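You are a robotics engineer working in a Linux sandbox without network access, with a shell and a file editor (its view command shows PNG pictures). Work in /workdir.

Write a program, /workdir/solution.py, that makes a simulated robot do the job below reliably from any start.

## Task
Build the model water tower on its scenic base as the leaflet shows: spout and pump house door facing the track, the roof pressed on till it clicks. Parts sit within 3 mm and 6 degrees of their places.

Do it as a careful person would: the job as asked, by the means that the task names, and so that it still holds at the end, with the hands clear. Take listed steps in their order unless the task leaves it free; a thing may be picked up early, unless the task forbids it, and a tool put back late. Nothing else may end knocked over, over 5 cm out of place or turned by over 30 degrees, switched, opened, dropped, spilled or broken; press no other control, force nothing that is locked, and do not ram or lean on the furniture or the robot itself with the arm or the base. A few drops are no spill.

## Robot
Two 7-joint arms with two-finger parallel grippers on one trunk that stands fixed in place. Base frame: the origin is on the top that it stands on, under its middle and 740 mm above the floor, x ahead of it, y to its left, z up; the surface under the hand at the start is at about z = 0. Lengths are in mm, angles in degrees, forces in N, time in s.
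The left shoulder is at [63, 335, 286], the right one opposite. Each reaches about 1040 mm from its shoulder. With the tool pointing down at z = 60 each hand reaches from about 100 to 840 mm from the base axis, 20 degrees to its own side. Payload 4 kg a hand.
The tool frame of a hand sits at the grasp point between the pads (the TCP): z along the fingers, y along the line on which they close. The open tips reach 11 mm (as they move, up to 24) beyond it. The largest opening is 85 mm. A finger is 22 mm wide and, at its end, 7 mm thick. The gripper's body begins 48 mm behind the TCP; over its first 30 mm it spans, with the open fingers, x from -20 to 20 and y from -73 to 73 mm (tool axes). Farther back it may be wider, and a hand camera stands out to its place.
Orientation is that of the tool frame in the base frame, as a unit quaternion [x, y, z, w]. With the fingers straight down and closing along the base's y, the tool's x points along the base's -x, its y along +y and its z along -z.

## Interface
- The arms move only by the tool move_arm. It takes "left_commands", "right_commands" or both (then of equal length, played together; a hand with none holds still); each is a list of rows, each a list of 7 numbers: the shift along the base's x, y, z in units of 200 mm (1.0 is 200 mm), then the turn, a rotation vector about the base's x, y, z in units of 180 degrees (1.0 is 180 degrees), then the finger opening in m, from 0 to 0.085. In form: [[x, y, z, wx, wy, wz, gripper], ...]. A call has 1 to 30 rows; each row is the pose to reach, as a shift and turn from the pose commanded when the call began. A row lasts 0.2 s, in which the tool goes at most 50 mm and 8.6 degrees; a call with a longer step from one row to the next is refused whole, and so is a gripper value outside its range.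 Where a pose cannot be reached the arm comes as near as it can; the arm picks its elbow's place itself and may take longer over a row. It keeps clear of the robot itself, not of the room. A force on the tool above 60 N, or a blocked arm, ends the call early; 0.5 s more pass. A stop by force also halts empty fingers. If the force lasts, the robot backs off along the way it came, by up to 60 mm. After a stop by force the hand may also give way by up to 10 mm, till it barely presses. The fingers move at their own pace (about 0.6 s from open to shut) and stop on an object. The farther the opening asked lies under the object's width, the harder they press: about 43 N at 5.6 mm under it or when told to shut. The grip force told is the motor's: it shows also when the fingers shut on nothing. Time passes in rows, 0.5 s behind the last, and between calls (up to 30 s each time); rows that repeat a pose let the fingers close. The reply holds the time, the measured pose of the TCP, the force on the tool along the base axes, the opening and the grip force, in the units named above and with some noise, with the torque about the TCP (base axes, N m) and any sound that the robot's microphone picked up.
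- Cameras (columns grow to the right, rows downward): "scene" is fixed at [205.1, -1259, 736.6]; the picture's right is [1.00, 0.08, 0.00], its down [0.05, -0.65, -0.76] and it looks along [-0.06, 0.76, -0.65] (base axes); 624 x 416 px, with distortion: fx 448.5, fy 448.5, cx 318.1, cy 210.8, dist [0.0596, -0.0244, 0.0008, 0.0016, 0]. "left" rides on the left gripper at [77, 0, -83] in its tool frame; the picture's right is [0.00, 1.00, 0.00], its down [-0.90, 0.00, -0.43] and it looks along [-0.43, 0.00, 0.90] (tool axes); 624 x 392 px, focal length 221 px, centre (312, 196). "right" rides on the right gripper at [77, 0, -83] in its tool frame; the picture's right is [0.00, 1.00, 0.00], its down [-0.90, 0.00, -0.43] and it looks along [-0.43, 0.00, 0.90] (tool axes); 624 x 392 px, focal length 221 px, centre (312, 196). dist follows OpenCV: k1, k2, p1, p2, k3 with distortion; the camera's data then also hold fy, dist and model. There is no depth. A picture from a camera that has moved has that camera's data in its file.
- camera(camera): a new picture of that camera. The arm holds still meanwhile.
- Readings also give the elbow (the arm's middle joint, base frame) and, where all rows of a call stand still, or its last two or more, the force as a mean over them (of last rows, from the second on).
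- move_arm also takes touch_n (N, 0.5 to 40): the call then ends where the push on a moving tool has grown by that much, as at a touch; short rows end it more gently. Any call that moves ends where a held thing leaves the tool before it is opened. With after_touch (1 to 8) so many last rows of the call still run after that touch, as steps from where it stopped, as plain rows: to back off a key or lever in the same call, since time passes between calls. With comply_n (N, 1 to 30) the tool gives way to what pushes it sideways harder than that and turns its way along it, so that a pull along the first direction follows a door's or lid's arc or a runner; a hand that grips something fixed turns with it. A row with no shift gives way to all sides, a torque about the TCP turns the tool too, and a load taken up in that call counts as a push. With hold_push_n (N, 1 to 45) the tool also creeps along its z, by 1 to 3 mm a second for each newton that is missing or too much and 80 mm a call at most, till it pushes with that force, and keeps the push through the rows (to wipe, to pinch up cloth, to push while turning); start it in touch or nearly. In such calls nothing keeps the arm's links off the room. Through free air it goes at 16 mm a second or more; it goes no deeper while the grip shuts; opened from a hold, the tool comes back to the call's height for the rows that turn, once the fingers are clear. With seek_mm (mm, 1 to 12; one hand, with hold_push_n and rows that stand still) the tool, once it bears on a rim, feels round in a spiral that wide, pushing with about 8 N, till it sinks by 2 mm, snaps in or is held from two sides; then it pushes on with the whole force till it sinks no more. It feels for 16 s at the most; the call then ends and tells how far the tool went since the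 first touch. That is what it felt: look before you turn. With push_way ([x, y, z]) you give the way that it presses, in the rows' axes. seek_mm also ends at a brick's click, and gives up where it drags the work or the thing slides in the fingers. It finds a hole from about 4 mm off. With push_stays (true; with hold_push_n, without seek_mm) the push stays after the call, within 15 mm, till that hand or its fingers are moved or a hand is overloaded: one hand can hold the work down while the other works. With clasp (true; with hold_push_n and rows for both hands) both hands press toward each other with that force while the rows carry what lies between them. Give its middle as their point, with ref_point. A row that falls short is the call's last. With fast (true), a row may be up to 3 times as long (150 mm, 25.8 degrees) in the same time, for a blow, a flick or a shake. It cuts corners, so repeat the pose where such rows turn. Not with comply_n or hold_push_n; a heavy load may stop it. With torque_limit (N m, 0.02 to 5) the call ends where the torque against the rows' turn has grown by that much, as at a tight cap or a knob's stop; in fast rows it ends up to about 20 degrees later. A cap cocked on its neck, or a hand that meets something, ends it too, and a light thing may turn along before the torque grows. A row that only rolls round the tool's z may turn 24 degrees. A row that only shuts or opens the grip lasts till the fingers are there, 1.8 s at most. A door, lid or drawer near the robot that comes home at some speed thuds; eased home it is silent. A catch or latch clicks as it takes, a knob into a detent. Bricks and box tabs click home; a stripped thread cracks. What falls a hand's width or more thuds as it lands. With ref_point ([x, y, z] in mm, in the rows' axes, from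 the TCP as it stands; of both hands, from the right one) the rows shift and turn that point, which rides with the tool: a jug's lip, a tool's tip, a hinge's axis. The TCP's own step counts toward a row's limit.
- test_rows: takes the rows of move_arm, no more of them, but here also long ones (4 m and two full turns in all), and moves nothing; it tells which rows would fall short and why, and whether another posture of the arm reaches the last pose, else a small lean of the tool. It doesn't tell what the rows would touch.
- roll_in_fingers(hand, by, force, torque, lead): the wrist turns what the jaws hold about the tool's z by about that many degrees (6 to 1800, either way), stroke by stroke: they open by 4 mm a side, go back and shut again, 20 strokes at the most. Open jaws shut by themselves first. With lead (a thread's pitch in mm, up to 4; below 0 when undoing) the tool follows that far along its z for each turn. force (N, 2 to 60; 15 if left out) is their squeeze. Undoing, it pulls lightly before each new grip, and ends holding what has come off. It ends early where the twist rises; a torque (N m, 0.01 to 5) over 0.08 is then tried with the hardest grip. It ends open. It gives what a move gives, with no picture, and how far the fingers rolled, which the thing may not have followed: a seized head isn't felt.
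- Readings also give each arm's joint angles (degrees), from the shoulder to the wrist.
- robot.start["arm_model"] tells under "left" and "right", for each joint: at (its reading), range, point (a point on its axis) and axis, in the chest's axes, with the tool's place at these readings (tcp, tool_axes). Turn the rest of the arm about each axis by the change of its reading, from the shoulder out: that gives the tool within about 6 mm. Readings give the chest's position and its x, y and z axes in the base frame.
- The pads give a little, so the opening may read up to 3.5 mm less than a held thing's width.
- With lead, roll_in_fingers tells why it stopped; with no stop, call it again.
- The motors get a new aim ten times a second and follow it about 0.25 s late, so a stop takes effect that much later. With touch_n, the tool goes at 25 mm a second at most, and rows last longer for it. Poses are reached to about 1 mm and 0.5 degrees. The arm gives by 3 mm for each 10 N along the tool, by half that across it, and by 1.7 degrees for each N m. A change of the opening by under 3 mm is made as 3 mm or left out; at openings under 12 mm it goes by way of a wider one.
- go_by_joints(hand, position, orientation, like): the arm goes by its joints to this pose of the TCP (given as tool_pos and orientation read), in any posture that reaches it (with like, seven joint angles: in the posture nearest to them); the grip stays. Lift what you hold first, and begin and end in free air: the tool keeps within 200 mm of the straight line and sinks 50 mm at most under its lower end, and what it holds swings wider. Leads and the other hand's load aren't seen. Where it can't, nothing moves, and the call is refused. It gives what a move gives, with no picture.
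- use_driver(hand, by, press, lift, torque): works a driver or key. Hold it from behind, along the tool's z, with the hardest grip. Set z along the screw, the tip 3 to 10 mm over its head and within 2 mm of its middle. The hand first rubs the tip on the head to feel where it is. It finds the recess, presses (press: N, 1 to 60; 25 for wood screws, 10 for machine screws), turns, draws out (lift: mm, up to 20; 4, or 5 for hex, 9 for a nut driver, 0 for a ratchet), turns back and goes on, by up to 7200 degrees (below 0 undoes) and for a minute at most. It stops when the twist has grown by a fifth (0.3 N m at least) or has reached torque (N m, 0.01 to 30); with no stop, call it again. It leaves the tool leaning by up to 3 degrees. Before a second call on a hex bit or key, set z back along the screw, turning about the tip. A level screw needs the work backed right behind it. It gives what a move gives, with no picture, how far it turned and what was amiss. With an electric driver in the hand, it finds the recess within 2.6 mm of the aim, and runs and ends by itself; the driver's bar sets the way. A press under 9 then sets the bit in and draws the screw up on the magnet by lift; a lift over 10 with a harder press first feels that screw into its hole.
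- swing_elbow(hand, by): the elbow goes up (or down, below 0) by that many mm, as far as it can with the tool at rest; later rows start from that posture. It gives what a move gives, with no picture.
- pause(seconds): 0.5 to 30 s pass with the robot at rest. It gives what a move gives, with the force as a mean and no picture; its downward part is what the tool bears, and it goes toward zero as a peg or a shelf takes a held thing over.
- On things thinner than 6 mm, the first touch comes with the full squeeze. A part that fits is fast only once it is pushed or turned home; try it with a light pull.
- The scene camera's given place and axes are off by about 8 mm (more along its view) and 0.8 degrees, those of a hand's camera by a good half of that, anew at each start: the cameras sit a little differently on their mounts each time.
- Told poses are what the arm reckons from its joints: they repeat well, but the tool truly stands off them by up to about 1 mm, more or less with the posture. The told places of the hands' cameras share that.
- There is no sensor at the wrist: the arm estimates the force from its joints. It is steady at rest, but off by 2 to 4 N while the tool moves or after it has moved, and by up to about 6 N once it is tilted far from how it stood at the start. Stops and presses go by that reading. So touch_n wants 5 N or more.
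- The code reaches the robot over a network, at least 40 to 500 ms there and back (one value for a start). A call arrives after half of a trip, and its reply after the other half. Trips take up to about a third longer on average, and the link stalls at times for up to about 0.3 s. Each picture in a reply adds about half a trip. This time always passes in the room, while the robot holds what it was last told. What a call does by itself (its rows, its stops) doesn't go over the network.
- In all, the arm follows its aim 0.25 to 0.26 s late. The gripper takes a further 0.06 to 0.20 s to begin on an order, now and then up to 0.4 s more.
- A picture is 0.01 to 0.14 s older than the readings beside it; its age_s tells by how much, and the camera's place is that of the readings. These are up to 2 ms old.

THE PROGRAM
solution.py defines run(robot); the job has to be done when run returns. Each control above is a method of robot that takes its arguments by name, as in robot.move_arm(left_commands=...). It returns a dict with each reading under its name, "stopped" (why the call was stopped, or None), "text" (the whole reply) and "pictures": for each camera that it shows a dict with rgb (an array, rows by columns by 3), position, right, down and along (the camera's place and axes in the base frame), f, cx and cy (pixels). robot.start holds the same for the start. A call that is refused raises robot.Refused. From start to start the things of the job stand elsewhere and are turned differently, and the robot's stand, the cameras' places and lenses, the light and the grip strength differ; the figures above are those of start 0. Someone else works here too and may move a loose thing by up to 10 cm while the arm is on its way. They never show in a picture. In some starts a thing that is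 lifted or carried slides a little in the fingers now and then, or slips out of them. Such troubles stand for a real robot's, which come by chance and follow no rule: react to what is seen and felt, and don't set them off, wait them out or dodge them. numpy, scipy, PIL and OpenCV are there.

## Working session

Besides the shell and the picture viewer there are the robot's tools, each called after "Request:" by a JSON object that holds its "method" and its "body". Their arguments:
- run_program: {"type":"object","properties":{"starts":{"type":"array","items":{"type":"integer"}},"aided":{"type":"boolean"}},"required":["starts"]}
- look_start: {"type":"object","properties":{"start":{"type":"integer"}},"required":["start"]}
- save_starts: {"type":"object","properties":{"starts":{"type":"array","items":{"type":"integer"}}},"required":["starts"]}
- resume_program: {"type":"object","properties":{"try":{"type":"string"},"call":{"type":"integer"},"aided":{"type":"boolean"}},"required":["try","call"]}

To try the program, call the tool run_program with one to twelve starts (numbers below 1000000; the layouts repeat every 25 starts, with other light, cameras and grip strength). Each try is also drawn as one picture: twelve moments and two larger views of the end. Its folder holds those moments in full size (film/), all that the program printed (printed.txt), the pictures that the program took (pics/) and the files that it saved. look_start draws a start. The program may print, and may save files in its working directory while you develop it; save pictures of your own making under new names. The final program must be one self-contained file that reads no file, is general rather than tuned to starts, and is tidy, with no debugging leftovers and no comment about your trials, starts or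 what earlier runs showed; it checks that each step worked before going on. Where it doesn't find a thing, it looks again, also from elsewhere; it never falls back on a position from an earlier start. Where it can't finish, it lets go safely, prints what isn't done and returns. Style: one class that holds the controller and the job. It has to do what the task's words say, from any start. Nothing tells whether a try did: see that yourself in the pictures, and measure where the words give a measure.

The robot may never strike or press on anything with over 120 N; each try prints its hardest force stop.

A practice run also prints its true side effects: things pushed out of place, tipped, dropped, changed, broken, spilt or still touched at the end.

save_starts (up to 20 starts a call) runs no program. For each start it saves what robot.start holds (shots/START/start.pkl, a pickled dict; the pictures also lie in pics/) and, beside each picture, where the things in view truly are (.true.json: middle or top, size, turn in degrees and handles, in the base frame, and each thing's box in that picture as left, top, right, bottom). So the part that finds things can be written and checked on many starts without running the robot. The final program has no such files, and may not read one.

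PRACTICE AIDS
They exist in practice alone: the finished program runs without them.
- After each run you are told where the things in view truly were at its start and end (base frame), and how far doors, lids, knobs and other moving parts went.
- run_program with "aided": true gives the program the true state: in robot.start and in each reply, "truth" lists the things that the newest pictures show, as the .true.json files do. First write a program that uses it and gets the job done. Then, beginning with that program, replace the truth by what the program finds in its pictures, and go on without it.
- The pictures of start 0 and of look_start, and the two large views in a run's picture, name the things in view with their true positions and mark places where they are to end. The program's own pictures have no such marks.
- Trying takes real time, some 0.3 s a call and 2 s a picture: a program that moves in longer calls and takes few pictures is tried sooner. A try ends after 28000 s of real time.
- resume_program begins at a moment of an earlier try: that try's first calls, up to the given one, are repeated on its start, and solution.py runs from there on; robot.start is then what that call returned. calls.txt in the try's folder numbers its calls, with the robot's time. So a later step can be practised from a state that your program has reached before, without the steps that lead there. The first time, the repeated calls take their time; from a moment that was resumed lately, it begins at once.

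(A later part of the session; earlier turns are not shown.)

```bash
cd /workdir && cat dev/src/01*.py dev/src/02*.py
```

```text
"""Builds the model water tower on its scenic base, in the order of the leaflet.

Lengths are in mm, angles in degrees, forces in N. A pose is a 4 x 4 matrix. A part's own frame
has its origin under the middle of its foot, z up, and -y toward the track once it is in place.
A twist is a shift and a rotation vector, six numbers.
"""
from collections import Counter
from contextlib import suppress
from functools import lru_cache
from itertools import combinations, combinations_with_replacement, islice, product
from types import SimpleNamespace as Record

import cv2
import numpy as np
from numpy.linalg import inv, norm
from scipy.spatial import ConvexHull
from scipy.spatial.transform import Rotation

UP = np.array([0.0, 0.0, 1.0])


# ---------------------------------------------------------------------------------- geometry

def turn(axis, degrees):
    """The rotation matrix about the axis 'x', 'y' or 'z'; one for each angle of an array."""
    angle = np.radians(degrees)
    i, j = {'x': (1, 2), 'y': (2, 0), 'z': (0, 1)}[axis]
    matrix = np.zeros(np.shape(angle) + (3, 3)) + np.eye(3)
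    matrix[..., i, i] = matrix[..., j, j] = np.cos(angle)
    matrix[..., j, i] = np.sin(angle)
    matrix[..., i, j] = -np.sin(angle)
    return matrix


def frame(position=(0, 0, 0), rotation=np.eye(3)):
    """The pose with this position and rotation; one for each of several."""
    pose = np.zeros(np.broadcast_shapes(np.shape(position)[:-1], rotation.shape[:-2]) + (4, 4))
    pose[..., :3, :3], pose[..., :3, 3], pose[..., 3, 3] = rotation, position, 1
    return pose


def placed(pose, points):
    """Where points given in the pose's own frame lie in the frame that the pose is given in."""
    return points @ pose[:3, :3].T + pose[:3, 3]


def raised(pose, height):
    return frame(height * UP) @ pose


def twisted(pose, twist):
    """The pose shifted, and turned about its own origin, along the outer frame's axes."""
    rotation = Rotation.from_rotvec(twist[3:], degrees=True).as_matrix()
    return frame(pose[:3, 3] + twist[:3], rotation @ pose[:3, :3])


def twist_between(start, end):
    rotation = Rotation.from_matrix(end[:3, :3] @ start[:3, :3].T)
    return np.r_[end[:3, 3] - start[:3, 3], rotation.as_rotvec(degrees=True)]


def unit(vectors):
    return vectors / np.maximum(norm(vectors, axis=-1, keepdims=True), 1e-9)


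def grid(*ranges):
    """All combinations of the ranges' values, one in each row."""
    return np.stack(np.meshgrid(*ranges, indexing='ij'), -1).reshape(-1, len(ranges)).astype(float)


# ------------------------------------------------------------------------------------ shapes
# A solid is a material and the corners of a convex body. A model is made of several solids.

def box(material, width, depth, bottom, top, x=0, y=0):
    return material, grid((x - width / 2, x + width / 2), (y - depth / 2, y + depth / 2),
                          (bottom, top))


def foot(material, width, depth, top):
    """A box whose lower edges are chamfered."""
    corners = [box(material, width, depth, 1.1, top), box(material, width - 2.2, depth - 2.2, 0, 0)]
    return material, np.vstack([points for _, points in corners])


def lathe(material, profile, x=0, y=0, sides=24):
    """A round solid, from the radii and heights of its outline."""
    spokes = turn('z', np.arange(sides) * 360 / sides)[:, :, 0] * (1 + (np.pi / sides) ** 2 / 3)
    return material, np.vstack([radius * spokes + (x, y, z) for radius, z in profile])


def rod(material, start, end, width, thickness, sides=4):
    """A bar between two points with the same x; its thickness lies along x."""
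    across = np.cross(unit(np.subtract(end, start)), (1, 0, 0))
    ring = turn('z', (np.arange(sides) + 0.5) * 360 / sides)[:, :2, 0] / np.cos(np.pi / sides)
    ring = ring @ [(thickness / 2, 0, 0), across * width / 2]
    return material, np.vstack([ring + start, ring + end])


def socket(material, width, depth, bottom, top, x, y):
    """The four chamfered walls round a place of this width and depth."""
    outline = (0, bottom), (0, top - 0.9), (0.9, top), (3.2, top), (3.2, bottom)
    return [(material, np.array([(x + (i or end) * (width / 2 + out),
                                  y + (j or end) * (depth / 2 + out), z)
                                 for end in (-1, 1) for out, z in outline]))
            for i, j in ((1, 0), (-1, 0), (0, 1), (0, -1))]


def make_model(solids, step=2.0):
    """Works out the solids' faces, and points that far apart on their edges and their skin."""
    model = Record(faces=[], materials=np.array([material for material, _ in solids] + ['']),
                   corners=np.vstack([points for _, points in solids]), balls=[])
    edges, skin = [], []
    for index, (_, points) in enumerate(solids):
        hull = ConvexHull(points)
        faces = hull.equations
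        model.faces.append(faces[np.unique(faces.round(4), axis=0, return_index=True)[1]])
        model.balls.append((*points.mean(0), norm(points - points.mean(0), axis=1).max()))
        for (face, corner), other in np.ndenumerate(hull.neighbors):
            if other > face and faces[face, :3] @ faces[other, :3] < 0.9995:
                a, b = points[np.delete(hull.simplices[face], corner)]
                count = max(1, round(norm(b - a) / step))
                edges += [(a + (b - a) * (k + 0.5) / count, unit(b - a), faces[face, :3],
                           faces[other, :3]) for k in range(count)]
        triangles = points[hull.simplices]
        areas = norm(np.cross(*(triangles[:, 1:] - triangles[:, :1]).swapaxes(0, 1)), axis=1) / 2
        count = int(areas.sum() / (1.5 * step) ** 2) + 1
        which = np.searchsorted(np.cumsum(areas), (np.arange(count) + 0.5) * areas.sum() / count)
        share = np.arange(count)[:, None] * (0.7548777, 0.5698403) % 1
        share[share.sum(1) > 1] = 1 - share[share.sum(1) > 1]
        spots = np.einsum('nk,nkj->nj', np.c_[share, 1 - share.sum(1)], triangles[which])
        skin.append(np.c_[spots, faces[which, :3], np.full(count, index)])
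    model.balls = np.array(model.balls)

    def outside(points):
        return np.all([(points @ f[:, :3].T + f[:, 3]).max(1) > 0 for f in model.faces], axis=0)

    edges, skin = np.array(edges), np.vstack(skin)
    edges = edges[outside(edges[:, 0] + 0.2 * (edges[:, 2] + edges[:, 3]))]
    skin = skin[outside(skin[:, :3] + 0.2 * skin[:, 3:6])]
    model.edges, model.tangents, model.flanks = edges[:, 0], edges[:, 1], edges[:, 2:]
    model.sharp = (edges[:, 2] * edges[:, 3]).sum(1) < 0.8
    model.skin, model.normals = skin[:, :3], skin[:, 3:6]
    model.paint = model.materials[skin[:, 6].astype(int)]
    model.cloud = np.vstack([model.corners, model.edges[model.sharp], model.skin])
    model.middle = (model.corners.min(0) + model.corners.max(0)) / 2
    model.radius = norm(model.corners - model.middle, axis=1).max()
    return model


def clearance(points, body):
    """About how far the nearest of the points is from a body; below 0 if it is inside."""
    local = placed(inv(body.pose), points)
    return min((local @ faces[:, :3].T + faces[:, 3]).max(1).min() for faces in body.model.faces)


def cast(model, eye, rays):
    """For each ray: at which multiple of its length it meets the model, which solid, what normal."""
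    first, solid, normal = np.full(len(rays), np.inf), np.full(len(rays), -1), np.zeros_like(rays)
    towards = model.balls[:, :3] - eye
    misses = (towards ** 2).sum(1)[:, None] - (towards @ unit(rays).T) ** 2
    close = misses < model.balls[:, 3:] ** 2
    for index in np.flatnonzero(close.any(1)):
        faces, some = model.faces[index], np.flatnonzero(close[index])
        slope = rays[some] @ faces[:, :3].T + 1e-12
        crossing = -(faces[:, :3] @ eye + faces[:, 3]) / slope
        entering = np.where(slope < 0, crossing, -np.inf)
        entry, leave = entering.max(1), np.where(slope > 0, crossing, np.inf).min(1)
        hit = (0 < entry) & (entry < np.minimum(leave, first[some]))
        first[some[hit]], solid[some[hit]] = entry[hit], index
        normal[some[hit]] = faces[entering[hit].argmax(1), :3]
    return first, solid, normal


# ----------------------------------------------------------------------------------- the kit

SIDES = (-1, 1)

SOLIDS = {
    'base': [box('moss', 184, 124, 0, 13.5), box('grass', 184, 124, 13.5, 14),
             box('track', 184, 36, 14, 15, 0, -43.3),
             *(box('track', 184, 1.2, 15, 19, 0, -43.3 + 8.8 * side) for side in SIDES),
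             *socket('stone', 12.5, 52.5, 14, 21, -45, 18),
             *socket('stone', 12.5, 52.5, 14, 21, 1, 18),
             *socket('stone', 18.5, 18.5, 14, 21, -22, 18),
             *socket('stone', 14.5, 20.5, 14, 21, -72, 18),
             *socket('stone', 38.5, 32.5, 14, 21, 58, 22)],
    'bent': [foot('timber', 12, 52, 9), box('timber', 8, 52, 56, 62),
             *(box('timber', 7, 7, 9, 56, 0, y) for y in (-21, 0, 21)),
             *(lathe('timber', [(2.4, 62), (2.4, 66.5), (1.2, 68)], 0, 19 * side, 12)
               for side in SIDES),
             *(rod('timber', (4 * side, -22 * side, 12), (4 * side, 22 * side, 53), 3, 1)
               for side in SIDES)],
    'pipe housing': [foot('stone', 18, 18, 8), box('yellow', 18, 18, 8, 62)],
    'platform': [box('plank', 58, 58, 0, 8), box('plank', 32, 22, 0, 8, 0, -40),
                 lathe('plank', [(10, 8), (10, 13.5), (8.5, 15)]),
                 *socket('plank', 20.5, 14.5, 8, 15, 0, -40),
                 *(lathe('hole', [(2.9, -0.03), (2.9, 8.03)], 23 * i, 19 * j, 12)
                   for i, j in product(SIDES, SIDES))],
    'tank': [lathe('red', [(27.3, 0), (27.3, 50)], sides=36),
             lathe('inside', [(24, 49), (24, 50.03)], sides=36),
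             lathe('hole', [(10.4, -0.03), (10.4, 1)])],
    'roof': [lathe('slate', [(23.5, 0), (23.5, 6)], sides=36),
             lathe('slate', [(28.6, 6), (28.6, 7.5), (0, 20)], sides=36),
             lathe('yellow', [(6.6, 12), (6.6, 27.5), (0, 32)], sides=18)],
    'spout': [foot('timber', 20, 14, 10), box('timber', 20, 4, 46, 50),
              *(box('timber', 4, 4, 10, 46, 8 * side) for side in SIDES),
              rod('steel', (0, -1, 9.7), (0, -18.5, 48.6), 5.8, 5.8, 12)],
    'ladder': [foot('ivory', 14, 20, 13),
               *(box('ivory', 3.6, 2.4, 13, 118, 0, 6.35 * side) for side in SIDES),
               *(box('ivory', 1.6, 10.3, z, z + 1.6) for z in np.arange(111.3, 55, -7.04))],
    'pump house': [foot('stone', 38, 32, 8), box('yellow', 38, 32, 8, 34),
                   ('slate', np.vstack([grid((-21, 21), (-18, 18), [34]), grid((-21, 21), [0], [46])])),
                   box('red', 6, 6, 35, 52, 12, 7), box('door', 9.6, 0.6, 9, 31, -9, -16),
                   box('glass', 9, 0.6, 19, 28, 8, -16)],
}
MODELS = {kind: make_model(solids) for kind, solids in SOLIDS.items()}

# How the materials look beside the table: the logarithms of red over green, of blue over green
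# and of green, and how much each varies. A shadow takes up to so much off the last.
SHADOW = 0.6
COLOURS = {
    'table': ((0.01, -0.015, 0.1), (0.035, 0.045, 0.35)),
    'grass': ((-0.11, -0.53, -0.3), (0.08, 0.13, 0.4)),
    'track': ((0.1, -0.1, -0.65), (0.05, 0.05, 0.5)),
    'timber': ((0.22, -0.17, -1.25), (0.07, 0.07, 0.45)),
    'plank': ((0.19, -0.25, -0.55), (0.045, 0.07, 0.45)),
    'yellow': ((0.125, -0.34, -0.2), (0.04, 0.07, 0.4)),
    'red': ((0.62, -0.13, -1.4), (0.16, 0.1, 0.7)),
    'slate': ((0, 0.02, -0.85), (0.03, 0.03, 0.27)),
    'ivory': ((0.04, -0.03, 0), (0.025, 0.03, 0.35)),
}

# The leaflet's steps: the part, its place on the base, and what bears it there.
STEPS = [('bent', (-45, 18, 14), 'base'), ('bent', (1, 18, 14), 'base'),
         ('pipe housing', (-22, 18, 14), 'base'), ('platform', (-22, 18, 76), 'bent'),
         ('tank', (-22, 18, 84), 'platform'), ('roof', (-22, 18, 128), 'tank'),
         ('spout', (-22, -22, 84), 'platform'), ('ladder', (-72, 18, 14), 'base'),
         ('pump house', (58, 22, 14), 'base')]

# The height of the rims and pegs that a part has to pass on the last of its way.
RIM = 7

# The parts that are easiest to tell come first, so that they are not taken for others.
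SEARCH_ORDER = ['tank', 'pipe housing', 'pump house', 'platform', 'roof', 'bent', 'spout', 'ladder']

# In how many turns about its upright a part looks and fits the same.
SYMMETRY = {'base': 1, 'bent': 2, 'pipe housing': 4, 'platform': 1, 'tank': 24, 'roof': 24,
            'spout': 1, 'ladder': 2, 'pump house': 1}


def hold(headings, width, height, reaches, play=0, handicap=0, shifts=(0,)):
    """A spot where the pads may bear, with the hand at these headings and the part this wide.

    The spot is at a height, and shifted along the pads. The fingertips reach so far past it, best
    first, and the pads may lie aside of it by the play.
    """
    return Record(headings=headings, width=width, spots=grid(shifts, [0], [height]),
                  reaches=reaches, play=play, handicap=handicap)


# The holds with high handicaps are for parts that have fallen.
HOLDS = {
    'bent': [hold([0], 52, 59, (12, 6), 6), hold([90], 8, 59, (12, 8), 12, 4),
             hold([0], 49, 32, (5,), 0, 12), hold([0], 52, 6, (5,), 0, 14, (-2, 2))],
    'pipe housing': [hold([0], 18, 52, (10,), 6), hold([0], 18, 57, (8, 5), 6, 1),
                     hold([0], 18, 32, (7,), 0, 12), hold([0], 18, 12, (7,), 0, 14)],
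    'platform': [hold([90, 270], 58, 5, (3.5, 1.5, -0.3, -2)),
                 hold(range(0, 360, 45), 20, 12, (3.2,), 0, 35)],
    'tank': [hold([0], 54.6, 36, (14, 7)), hold([0], 54.6, 16, (12, 7), 0, 12)],
    'roof': [hold([0], 13.2, 23, (5, 3, 1.5), 6)],
    'spout': [hold([90, 270], 20, 42, (12, 7), 6), hold([90, 270], 20, 25, (7,), 0, 12),
              hold([90, 270], 20, 6, (5,), 0, 12, (-3, 3)), hold([0, 180], 14, 7, (5,), 0, 12, (-6, 6)),
              hold([0, 180], 4, 46, (), 0, 12, (-8.5, 8.5))],
    'ladder': [hold([0], 15.1, 106, (14, 7), 6), hold([90], 3.6, 106, (14, 7), 0, 3),
               hold([0], 15.1, 50, (5,), 0, 14), hold([0], 20, 8, (5,), 0, 12, (-2, 2)),
               hold([90], 14, 8, (5,), 0, 12, (-4, 4))],
    'pump house': [hold([0, 180], 36, 34, (10, 6), 12), hold([90, 270], 42, 37, (10, 6), 6),
                   hold([0, 180], 32, 14, (7,), 0, 14), hold([90, 270], 38, 14, (7,), 0, 14)],
}

# A leaflet leans back from the line that it stands on, and faces its own -y.
LEAFLET_LEAN = 27
LEAFLET = make_model([('paper', grid((-210, 210), (0, 3), (0, 297)) @ turn('x', -LEAFLET_LEAN).T),
                      box('paper', 420, 193, 0, 3, 0, 96.5)], step=8)


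@lru_cache(maxsize=None)
def rests_of(kind):
    """The poses in which a part can rest on the table, the most upright first."""
    model, rests = MODELS[kind], {}
    corners = model.corners - model.skin.mean(0)
    rocking = turn('z', np.arange(0, 360, 30)) @ turn('x', 3) @ -UP
    for normal in ConvexHull(corners).equations[:, :3]:
        rotation = Rotation.align_vectors([-UP], [normal])[0].as_matrix()
        turned = corners @ rotation.T
        if (turned @ rocking.T).max(0).min() > -turned[:, 2].min():
            heading = (np.degrees(np.arctan2(normal[1], normal[0])) + 10) % (360 / SYMMETRY[kind])
            name = round(normal[2], 1), heading // 20 * (abs(normal[2]) < 0.99)
            spot = rotation @ (0, 0, model.middle[2])
            rests[name] = frame((*-spot[:2], -(model.corners @ rotation[2]).min()), rotation)
    return [rests[name] for name in sorted(rests)]


def grounded(model, pose):
    """The pose set upright if it nearly is, and on the table if it nearly is."""
    if pose[2, 2] > 0.997:
        righting = Rotation.align_vectors([UP], [pose[:3, 2]])[0].as_rotvec(degrees=True)
        pose = twisted(pose @ frame(model.middle), np.r_[0, 0, 0, righting]) @ frame(-model.middle)
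    lowest = placed(pose, model.corners)[:, 2].min()
    return raised(pose, -lowest) if lowest < 3 else pose


def spins_of(kind):
    """The turns about its upright that leave a part as it was."""
    return frame(rotation=turn('z', np.arange(0, 360, 360 / SYMMETRY[kind])))
```

```bash
cd /workdir && cat dev/src/03*.py dev/src/05*.py
```

```text
# --------------------------------------------------------------------------------- the robot

HANDS = ('left', 'right')
SHOULDERS = {'left': np.array([60, 330, 285.8]), 'right': np.array([60, -330, 285.8])}
UPPER_ARM, FOREARM, WRIST = 420.8, 314.4, 309.5
JOINT_LOW = np.array([-170, -40, -170, 8, -170, -112, -166])
JOINT_HIGH = np.array([170, 100, 170, 144, 170, 112, 166])
JOINT_EFFORT = np.array([1, 1, 1, 0.7, 0.3, 0.5, 0.25])
POINTING_DOWN = np.diag([-1.0, 1, -1])
CAMERA_MOUNT = frame((77, 0, -83), turn('y', -25.487) @ turn('z', 90))
WIDEST = 85

# The room that each of the hand's boxes needs from the part that it grasps and over the table, and
# the height at which it also clears whatever else may lie about.
PART_ROOM = np.array([0.3, 2, 4] * 2 + [4] * 6)
TABLE_ROOM = np.array([0.2, 2, 5] * 2 + [9] * 6)
CLUTTER_ROOM = np.array([0, 0, 20] * 2 + [42] * 6)

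# The robot's own fixed parts: the two pedestals, and the mast between them.
STAND = Record(pose=np.eye(4), model=make_model(
    [*(lathe('robot', [(50, 0), (50, 340)], *SHOULDERS[hand][:2], 12) for hand in HANDS),
     lathe('robot', [(46, 0), (46, 85)], sides=12), box('robot', 182, 58, 85, 110, -11),
     ('robot', np.vstack([box('', 30, 30, 95, 95, -10)[1], box('', 30, 30, 800, 800, -180)[1]]))],
    step=8))


def arm_frames(hand, joints):
    """The places of the elbow and the wrist, and the tool's pose, at these joint angles."""
    sign = 1 if hand == 'left' else -1
    upper = turn('z', -sign * joints[0]) @ turn('y', joints[1])
    lower = upper @ turn('z', sign * joints[2]) @ turn('y', joints[3])
    tool = lower @ turn('z', sign * joints[4]) @ turn('y', joints[5])
    elbow = SHOULDERS[hand] + UPPER_ARM * upper[:, 2]
    wrist = elbow + FOREARM * lower[:, 2]
    return elbow, wrist, frame(wrist + WRIST * tool[:, 2], tool @ turn('z', sign * joints[6] + 180))


def joints_for(hand, poses):
    """The joint angles, elbow up, for tool poses; not a number where one is out of reach."""
    sign = 1 if hand == 'left' else -1
    x, y, z = np.moveaxis(poses[..., :3, 3] - WRIST * poses[..., :3, 2] - SHOULDERS[hand], -1, 0)
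    cosine = (x * x + y * y + z * z - UPPER_ARM ** 2 - FOREARM ** 2) / (2 * UPPER_ARM * FOREARM)
    elbow = np.arccos(np.clip(cosine, -1, 1))
    lean = (np.arctan2(np.hypot(x, y), z)
            - np.arctan2(FOREARM * np.sin(elbow), UPPER_ARM + FOREARM * np.cos(elbow)))
    swing = np.arctan2(y, x)
    forearm = turn('z', np.degrees(swing)) @ turn('y', np.degrees(lean + elbow))
    rest = forearm.swapaxes(-1, -2) @ poses[..., :3, :3] @ turn('z', 180)
    way = np.where(rest[..., 0, 2] < -0.6 * np.abs(rest[..., 1, 2]), -1, 1)
    roll = np.arctan2(way * rest[..., 1, 2], way * rest[..., 0, 2])
    bend = way * np.arccos(np.clip(rest[..., 2, 2], -1, 1))
    spin = np.arctan2(way * rest[..., 2, 1], -way * rest[..., 2, 0])
    joints = np.degrees(np.stack([-sign * swing, lean, 0 * lean, elbow, sign * roll, bend,
                                  sign * spin], -1))
    inside = ((joints > JOINT_LOW) & (joints < JOINT_HIGH)).all(-1)
    return np.where(inside[..., None], joints, np.nan)


def fingertip(gap):
    """How far the fingertips reach beyond the tool's point at this opening."""
    return np.sqrt(57.15 ** 2 - (gap / 2 - 4.9) ** 2) - 32.04


@lru_cache(maxsize=None)
def hand_boxes(gap):
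    """The hand and wrist as boxes with rounded edges: middles, half sizes and edge radii."""
    tip, inner, wide = fingertip(gap), gap / 2, 63 + 0.13 * gap
    finger = [(-11, inner, tip - 37.5, 11, inner + 7.5, tip, 0),
              (-11, inner + 7, tip - 37.5, 11, inner + 14, tip - 5, 1),
              (-19, inner + 1, tip - 58, 19, inner + 33, tip - 36, 3)]
    body = [(-20, -wide, -97, 20, wide, min(tip - 56, -48), 3),
            (30, -18, -122, 99, 18, -80, 2), (-56, -18, -122, -30, 18, -80, 2),
            (-45, -45, -360, 45, 45, -97, 38), (-38, -38, -130, 38, 38, -90, 12),
            (35, -46, -172, 82, 46, -133, 8)]
    finger = np.array(finger)
    boxes = np.vstack([finger, finger * (1, -1, 1, 1, -1, 1, 1), body])
    return ((boxes[:, :3] + boxes[:, 3:6]) / 2,
            np.abs(boxes[:, :3] - boxes[:, 3:6]) / 2 - boxes[:, 6:], boxes[:, 6])


@lru_cache(maxsize=None)
def finger_model(gap):
    """The fingers' outline, as what they hide from the hand's camera."""
    return make_model([('robot', middle + (half + radius) * grid(SIDES, SIDES, SIDES))
                       for middle, half, radius in list(zip(*hand_boxes(gap)))[:7]], step=50)


def pad_model(gap):
    """The pads in detail: a plate and a layer of rubber each, with rounded tips."""
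    arc = turn('y', [0, 30, 60, 90])[:, ::2, 2] * 5 + (6, fingertip(gap) - 5)
    outline = [*arc, (11, fingertip(gap) - 37.3)]
    return make_model([(material, np.array([(i * x, j * (gap / 2 + y), z)
                                            for x, z in outline for i in SIDES for y in layer]))
                       for material, layer in (('rubber', (0.2, 1.5)), ('plate', (1.5, 6.8)))
                       for j in SIDES], step=1.5)


def pad_backing(gap):
    """The parts of the fingers that hide some edges of the pads."""
    tip = fingertip(gap)
    return make_model([solid for side in SIDES for solid in (
        box('robot', 14, 12, tip - 40, tip - 4, 0, side * (gap / 2 + 7.5)),
        box('robot', 38, 30, tip - 70, tip - 43, 0, side * (gap / 2 + 19)))], step=50)


def hand_distances(points, gap):
    """How far the nearest of the points, given in the tool's frame, is from each of its boxes."""
    middles, halves, radii = hand_boxes(gap)
    beyond = np.maximum(np.abs(points[:, None] - middles) - halves, 0)
    return np.sqrt(np.einsum('nbk,nbk->nb', beyond, beyond).min(0, initial=1e6)) - radii


def hand_extents(poses, gap, direction):
    """How far each of the hand's boxes reaches along a direction, at each of the tool poses."""
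    middles, halves, radii = hand_boxes(gap)
    along = direction @ poses[..., :3, :3]
    return ((poses[..., :3, 3] @ direction)[..., None] + along @ middles.T
            + np.abs(along) @ halves.T + radii)


@lru_cache(maxsize=None)
def grasps_of(kind):
    """The ways to hold a part: the tool's poses in the part's frame, the widths, and their costs."""
    cloud, grasps = MODELS[kind].cloud[::3], []
    for way in HOLDS[kind]:
        touches = [(reach, aside, rank + abs(aside) / 6) for rank, reach in enumerate(way.reaches)
                   for aside in range(-way.play, way.play + 1, 6)]
        touches += [(reach, (11 - reach) * side, 10 - reach) for reach in (2, 4) for side in SIDES]
        for heading, spot, tilt, (reach, aside, cost) in product(way.headings, way.spots,
                                                                 range(-180, 180, 10), touches):
            pose = (frame(rotation=turn('z', heading)) @ frame(spot, turn('y', tilt) @ POINTING_DOWN)
                    @ frame((-aside, 0, reach - fingertip(way.width))))
            if (hand_distances(placed(inv(pose), cloud), way.width + 2) > PART_ROOM).all():
                grasps.append((pose, way.width, way.handicap + cost))
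    return [np.array(column) for column in zip(*grasps)]


def reach_costs(hand, poses, widths, rise):
    """How awkward it is to come straight down to each of the tool poses; infinite if impossible."""
    joints = np.array([joints_for(hand, raised(poses, share * rise)) for share in (0, 0.5, 1)])
    margins = np.minimum(joints - JOINT_LOW, JOINT_HIGH - joints).min((0, -1))
    straight = np.abs(joints[..., 5]).min(0)
    slant = np.degrees(np.arccos(np.clip(-poses[..., 2, 2], -1, 1)))
    costs = (slant / 15) ** 1.5 + np.maximum(0, 6 - margins) / 3 + np.maximum(0, 25 - straight) / 3
    for width in np.unique(widths):
        heights = -hand_extents(poses[widths == width], width, -UP)
        low = np.maximum(CLUTTER_ROOM - heights, 0).max(-1)
        costs[widths == width] += np.where((heights > TABLE_ROOM).all(-1), 3 * np.sqrt(low), np.inf)
    smooth = np.abs(joints[2] - joints[0]).max(-1) < 45
    return np.where(smooth & ~np.isnan(costs), costs, np.inf)


# ----------------------------------------------------------------------------------- the job

# The height that the hand keeps on its way: once the things on the table are known, and till then.
CRUISE, ALOFT = 135, 290

# The heights at which a part may be carried, and how far its lane may swerve to the side.
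LANE_HEIGHTS, SWERVES = (50, 70, 95, 135, 175, 215), (0, 60, -60, 120, -120)

# How much wider than a part the fingers open to take it, and to let it go.
SPARE = (13, 7)

# The smallest twist that the arm follows.
STEP = np.repeat([1, 0.5], 3)

# Where a part that lands on a rim is tried next: along the pads, and across them.
NUDGES = [(0, 0), (0, 0), (1.5, 0), (-1.5, 0), (0, 1.5), (0, -1.5), (3, 0), (-3, 0)]


class Builder:
    """Drives the robot and builds the tower.

    A setback that another attempt may mend raises InterruptedError; a dead end, RuntimeError.
    A thing's pose is None while it is lost; its spot is where it was last known to be. Its seat
    is its pose on the base, None while it is loose.
    """

    def __init__(self, robot):
        self.robot = robot
        self.state = dict(robot.start)
        self.hand = None
        self.held = None
        self.clicked = False
        self.cruise = ALOFT
        self.openings = dict.fromkeys(HANDS, WIDEST)
        self.mounts = dict.fromkeys(HANDS, CAMERA_MOUNT)
        self.table_tints = {}
        self.bare = None
        self.leaflets = []
        self.base, *self.parts = (Record(kind=kind, model=MODELS[kind], pose=None, spot=None, seat=None)
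                                  for kind in ['base', *(step[0] for step in STEPS)])
        self.base.seat = np.eye(4)

    # ---- readings and plain moves

    def call(self, control, **arguments):
        """Works a control, listens for a click, and feels whether the fingers still hold."""
        reply = getattr(self.robot, control)(**arguments)
        self.state.update(reply)
        self.clicked |= any(sound in str(reply.get('heard')) for sound in ('snap', 'click'))
        if self.held and not self.is_gripping():
            part, self.held = self.held, None
            part.pose = self.tool() @ part.in_hand
            self.lose(part, 'slipped out of the fingers')
        return reply

    def lose(self, body, reason):
        body.spot, body.pose = placed(body.pose, body.model.middle) * (1, 1, 0), None
        raise InterruptedError(f'the {body.kind} {reason}')

    def reading(self, name):
        return np.array(self.state[f'{self.hand}_{name}'], float)

    def is_gripping(self):
        return self.reading('finger_force') > 6 and self.reading('finger_gap') > 1.5

    def tool(self):
        return frame(self.reading('tool_pos'),
                     Rotation.from_quat(self.reading('orientation')).as_matrix())

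    def play(self, twists, **options):
        """Takes the tool through twists from where it is; tells whether nothing stopped it."""
        rows = [[*(twist / np.repeat([200, 180], 3)).tolist(), self.openings[self.hand] / 1000]
                for twist in twists]
        return not self.call('move_arm', **{f'{self.hand}_commands': rows}, **options)['stopped']

    def move(self, target, stride=25, **options):
        """Takes the tool straight to a pose; tells whether nothing stopped it."""
        twist = np.round(twist_between(self.tool(), target) / STEP) * STEP
        count = min(int(max(norm(twist[:3]) / stride, norm(twist[3:]) / 6)) + 1, 30)
        return not twist.any() or self.play(np.linspace(0, twist, count + 1)[1:], **options)

    def advance(self, target):
        """Takes the tool to a pose among the things, where it should touch nothing."""
        if not self.move(target, touch_n=8) or norm(twist_between(self.tool(), target)) > 4:
            raise InterruptedError('the hand was held up on its way')

    def settle(self, target, point):
        """Brings the tool as near to a pose as its steps allow, and one point of its own nearest."""
        for _ in range(3):
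            near = twisted(self.tool(), np.round(twist_between(self.tool(), target) / STEP) * STEP)
            self.move(frame(placed(target, point) - placed(near, point)) @ near)

    def set_opening(self, opening):
        self.openings[self.hand] = min(opening, WIDEST)
        self.play([np.zeros(6)])

    def swing(self, joints, pose=None):
        """Goes to a posture by the joints, in hops short enough to stay on the straight way."""
        start = self.reading('joint angles')
        count = int(np.abs((joints - start) * JOINT_EFFORT).max() / 30) + 1
        for k in range(1, count + 1):
            like = start + (joints - start) * k / count
            goal = pose if k == count and pose is not None else arm_frames(self.hand, like)[2]
            self.call('go_by_joints', hand=self.hand, position=goal[:3, 3].tolist(),
                      orientation=Rotation.from_matrix(goal[:3, :3]).as_quat().tolist(),
                      like=like.tolist())

    def folded(self, elbow):
        """The posture with the upper arm upright and the hand drawn in, on the side where it is."""
        x, y, _ = self.reading('tool_pos') - SHOULDERS[self.hand]
        heading = min(np.degrees(np.arctan2(y, x)) * (-1 if self.hand == 'left' else 1), 40)
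        spin = np.clip(self.reading('joint angles')[6], -150, 150)
        return np.array([heading, 0, 0, elbow, 0, 108, spin])

    def park(self):
        """Takes the working arm up, out of the way and out of the view."""
        for joints in [*(self.route(self.folded(70)) or [self.folded(70)]), self.folded(12)]:
            self.swing(joints)

    def use(self, hand):
        """Parks the working arm, if it is the other one, and brings this one down."""
        if hand != self.hand:
            if self.hand:
                self.park()
            self.hand = hand
            self.swing(self.folded(70))

    # ---- keeping clear of things

    def bodies(self, without=None):
        things = [STAND, self.base, *self.leaflets, *self.parts]
        return [body for body in things
                if body is not without and body is not self.held and body.pose is not None]

    def obstacles(self, spacing, without=None):
        """Points about that far apart on everything that the arm must not touch."""
        points = np.vstack([placed(body.pose, body.model.cloud) for body in self.bodies(without)])
        cells = np.round(points / spacing) @ (1, 1e4, 1e8)
        return points[np.unique(cells, return_index=True)[1]]

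    def room(self, hand, joints, points, gap, pose=None):
        """How far the arm and its hand are from the points, the other arm and the wall."""
        elbow, wrist, tool = arm_frames(hand, joints)
        tool = tool if pose is None else pose
        local = (points - tool[:3, 3]) @ tool[:3, :3]
        near = (np.abs(local - (20, 0, -167)) < (110, 105, 225)).all(1)
        room = min(30, hand_distances(local[near], gap).min())
        links = np.vstack([np.linspace(SHOULDERS[hand], elbow, 7)[3:], np.linspace(elbow, wrist, 7)])
        high = points[points[:, 2] > links[:, 2].min() - 85]
        room = min(room, norm(high[:, None] - links, axis=2).min(initial=100) - 55)
        other = SHOULDERS[HANDS[hand == 'left']]
        room = min(room, norm((np.vstack([links, tool[:3, 3]]) - other)[:, :2], axis=1).min() - 130)
        for leaflet in self.leaflets:
            backward = leaflet.pose[:3, 1]
            wall = leaflet.pose[:3, 3] @ backward + 190
            room = min(room, wall - hand_extents(tool, gap, backward).max())
        return room

    def load_room(self, pose, points):
        """How far the held part is from the points."""
        if not self.held:
            return 30
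        model = self.held.model
        local = placed(inv(pose @ self.held.in_hand), points) - model.middle
        return norm(np.maximum(np.abs(local) - np.ptp(model.corners, axis=0) / 2, 0), axis=1).min()

    def lowest(self, pose, gap):
        """The height of the lowest point of the hand and of what it holds."""
        lowest = -hand_extents(pose, gap, -UP).max()
        if self.held:
            lowest = min(lowest, placed(pose @ self.held.in_hand, self.held.model.corners)[:, 2].min())
        return lowest

    def safe_height(self, position):
        """The height from which the hand or its load may move sideways at this place."""
        return max([CRUISE] + [placed(part.pose, part.model.corners)[:, 2].max() + 15
                               for part in self.parts if part.seat is not None
                               and norm(part.pose[:2, 3] - position[:2]) < 110])

    def rise(self, pose):
        """How far over a part's pose the hand comes down from, or goes up to."""
        return max(self.safe_height(pose[:3, 3]) - pose[2, 3], 45)

    def withdraw(self):
        """Lifts the hand straight up till it is clear of the things near it."""
        tool = self.tool()
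        lift = self.safe_height(tool[:3, 3]) + 5 - self.lowest(tool, self.openings[self.hand])
        self.move(raised(tool, max(lift, 0)), stride=15)

    def route(self, goal):
        """Postures that lead to this one high over the parts and clear of all else, or None."""
        start, gap = self.reading('joint angles'), self.openings[self.hand]
        points = self.obstacles(10)

        def freedom(joints):
            tool = arm_frames(self.hand, joints)[2]
            return tool[:3, 3], np.array([self.room(self.hand, joints, points, gap),
                                          self.load_room(tool, points), self.lowest(tool, gap)])

        ends = [freedom(start), freedom(goal)]

        def is_free(joints):
            position, free = freedom(joints)
            needs = [there + 0.1 * norm(position - end) for end, there in ends]
            return (free >= np.min([(20, 15, self.cruise), *needs], axis=0) - (3, 3, 10)).all()

        def is_open(a, b):
            count = int(np.abs((b - a) * JOINT_EFFORT).max() / 2.5) + 3
            return all(map(is_free, np.linspace(a, b, count)[1:]))

        def drawn_in(joints, share):
            return joints + share * (np.array([joints[0], 0, 0, 70, 0, 108, joints[6]]) - joints)

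        routes = [[goal]]
        for share in (0.15, 0.3, 0.5, 0.75, 1):
            routes += [[drawn_in((start + goal) / 2, share), goal],
                       [drawn_in(start, share), drawn_in(goal, share), goal]]
        return next((way for way in routes if all(map(is_open, [start, *way], way))), None)

    def travel(self, pose):
        """Takes the tool through free air to a pose; tells whether it got there."""
        joints = joints_for(self.hand, pose)
        way = None if np.isnan(joints).any() else self.route(joints)
        if way is None:
            return False
        try:
            for via in way[:-1]:
                self.swing(via)
            self.swing(joints, pose)
        except self.robot.Refused:
            return False
        return norm(twist_between(self.tool(), pose)) < 5

    def hover(self, pose):
        if not self.travel(pose):
            raise InterruptedError('the arm found no way')

    def lanes(self, goal):
        """Rows of tool poses that take the held part to above a pose: the low, straight ones first."""
        now, holding = self.tool() @ self.held.in_hand, inv(self.held.in_hand)
        ends = np.array([now, raised(goal, 45)])
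        bottoms = np.array([placed(end, self.held.model.corners)[:, 2].min() for end in ends])
        slopes = sorted(combinations_with_replacement(LANE_HEIGHTS, 2), key=sum)
        for heights, swerve, laps in product(slopes, SWERVES, (0, 1)):
            start, end = map(raised, ends, np.maximum(heights - bottoms, 0))
            twist = twist_between(start, end)
            twist[3:] -= 360 * laps * unit(twist[3:])
            aside = np.r_[swerve * unit(np.cross(twist[:3], UP)), 0, 0, 0]
            count = int(max(np.hypot(norm(twist[:3]), np.pi * swerve) / 12, norm(twist[3:]) / 5))
            yield np.array([twisted(start, share * twist + np.sin(np.pi * share) * aside) @ holding
                            for share in np.linspace(0, 1, count + 2)])

    def carry(self, goal):
        """Takes the held part gently to above a pose, no higher than the things on its way need."""
        points, gap = self.obstacles(6), self.openings[self.hand]
        for lane in self.lanes(goal):
            joints = joints_for(self.hand, lane)
            if (np.abs(np.diff(joints, axis=0)) < 20).all() and all(
                    self.load_room(pose, points) > 14 and self.lowest(pose, gap) > 40
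                    and self.room(self.hand, angles, points, gap, pose) > 14
                    for pose, angles in zip(lane, joints)):
                self.move(lane[0], stride=15)
                for leg in np.array_split(lane[1:], len(lane) // 30 + 1):
                    if not self.play([twist_between(self.tool(), pose) for pose in leg]):
                        raise InterruptedError('the hand was held up on its way')
                return
        self.withdraw()
        self.hover(raised(goal, self.rise(goal)) @ inv(self.held.in_hand))
```

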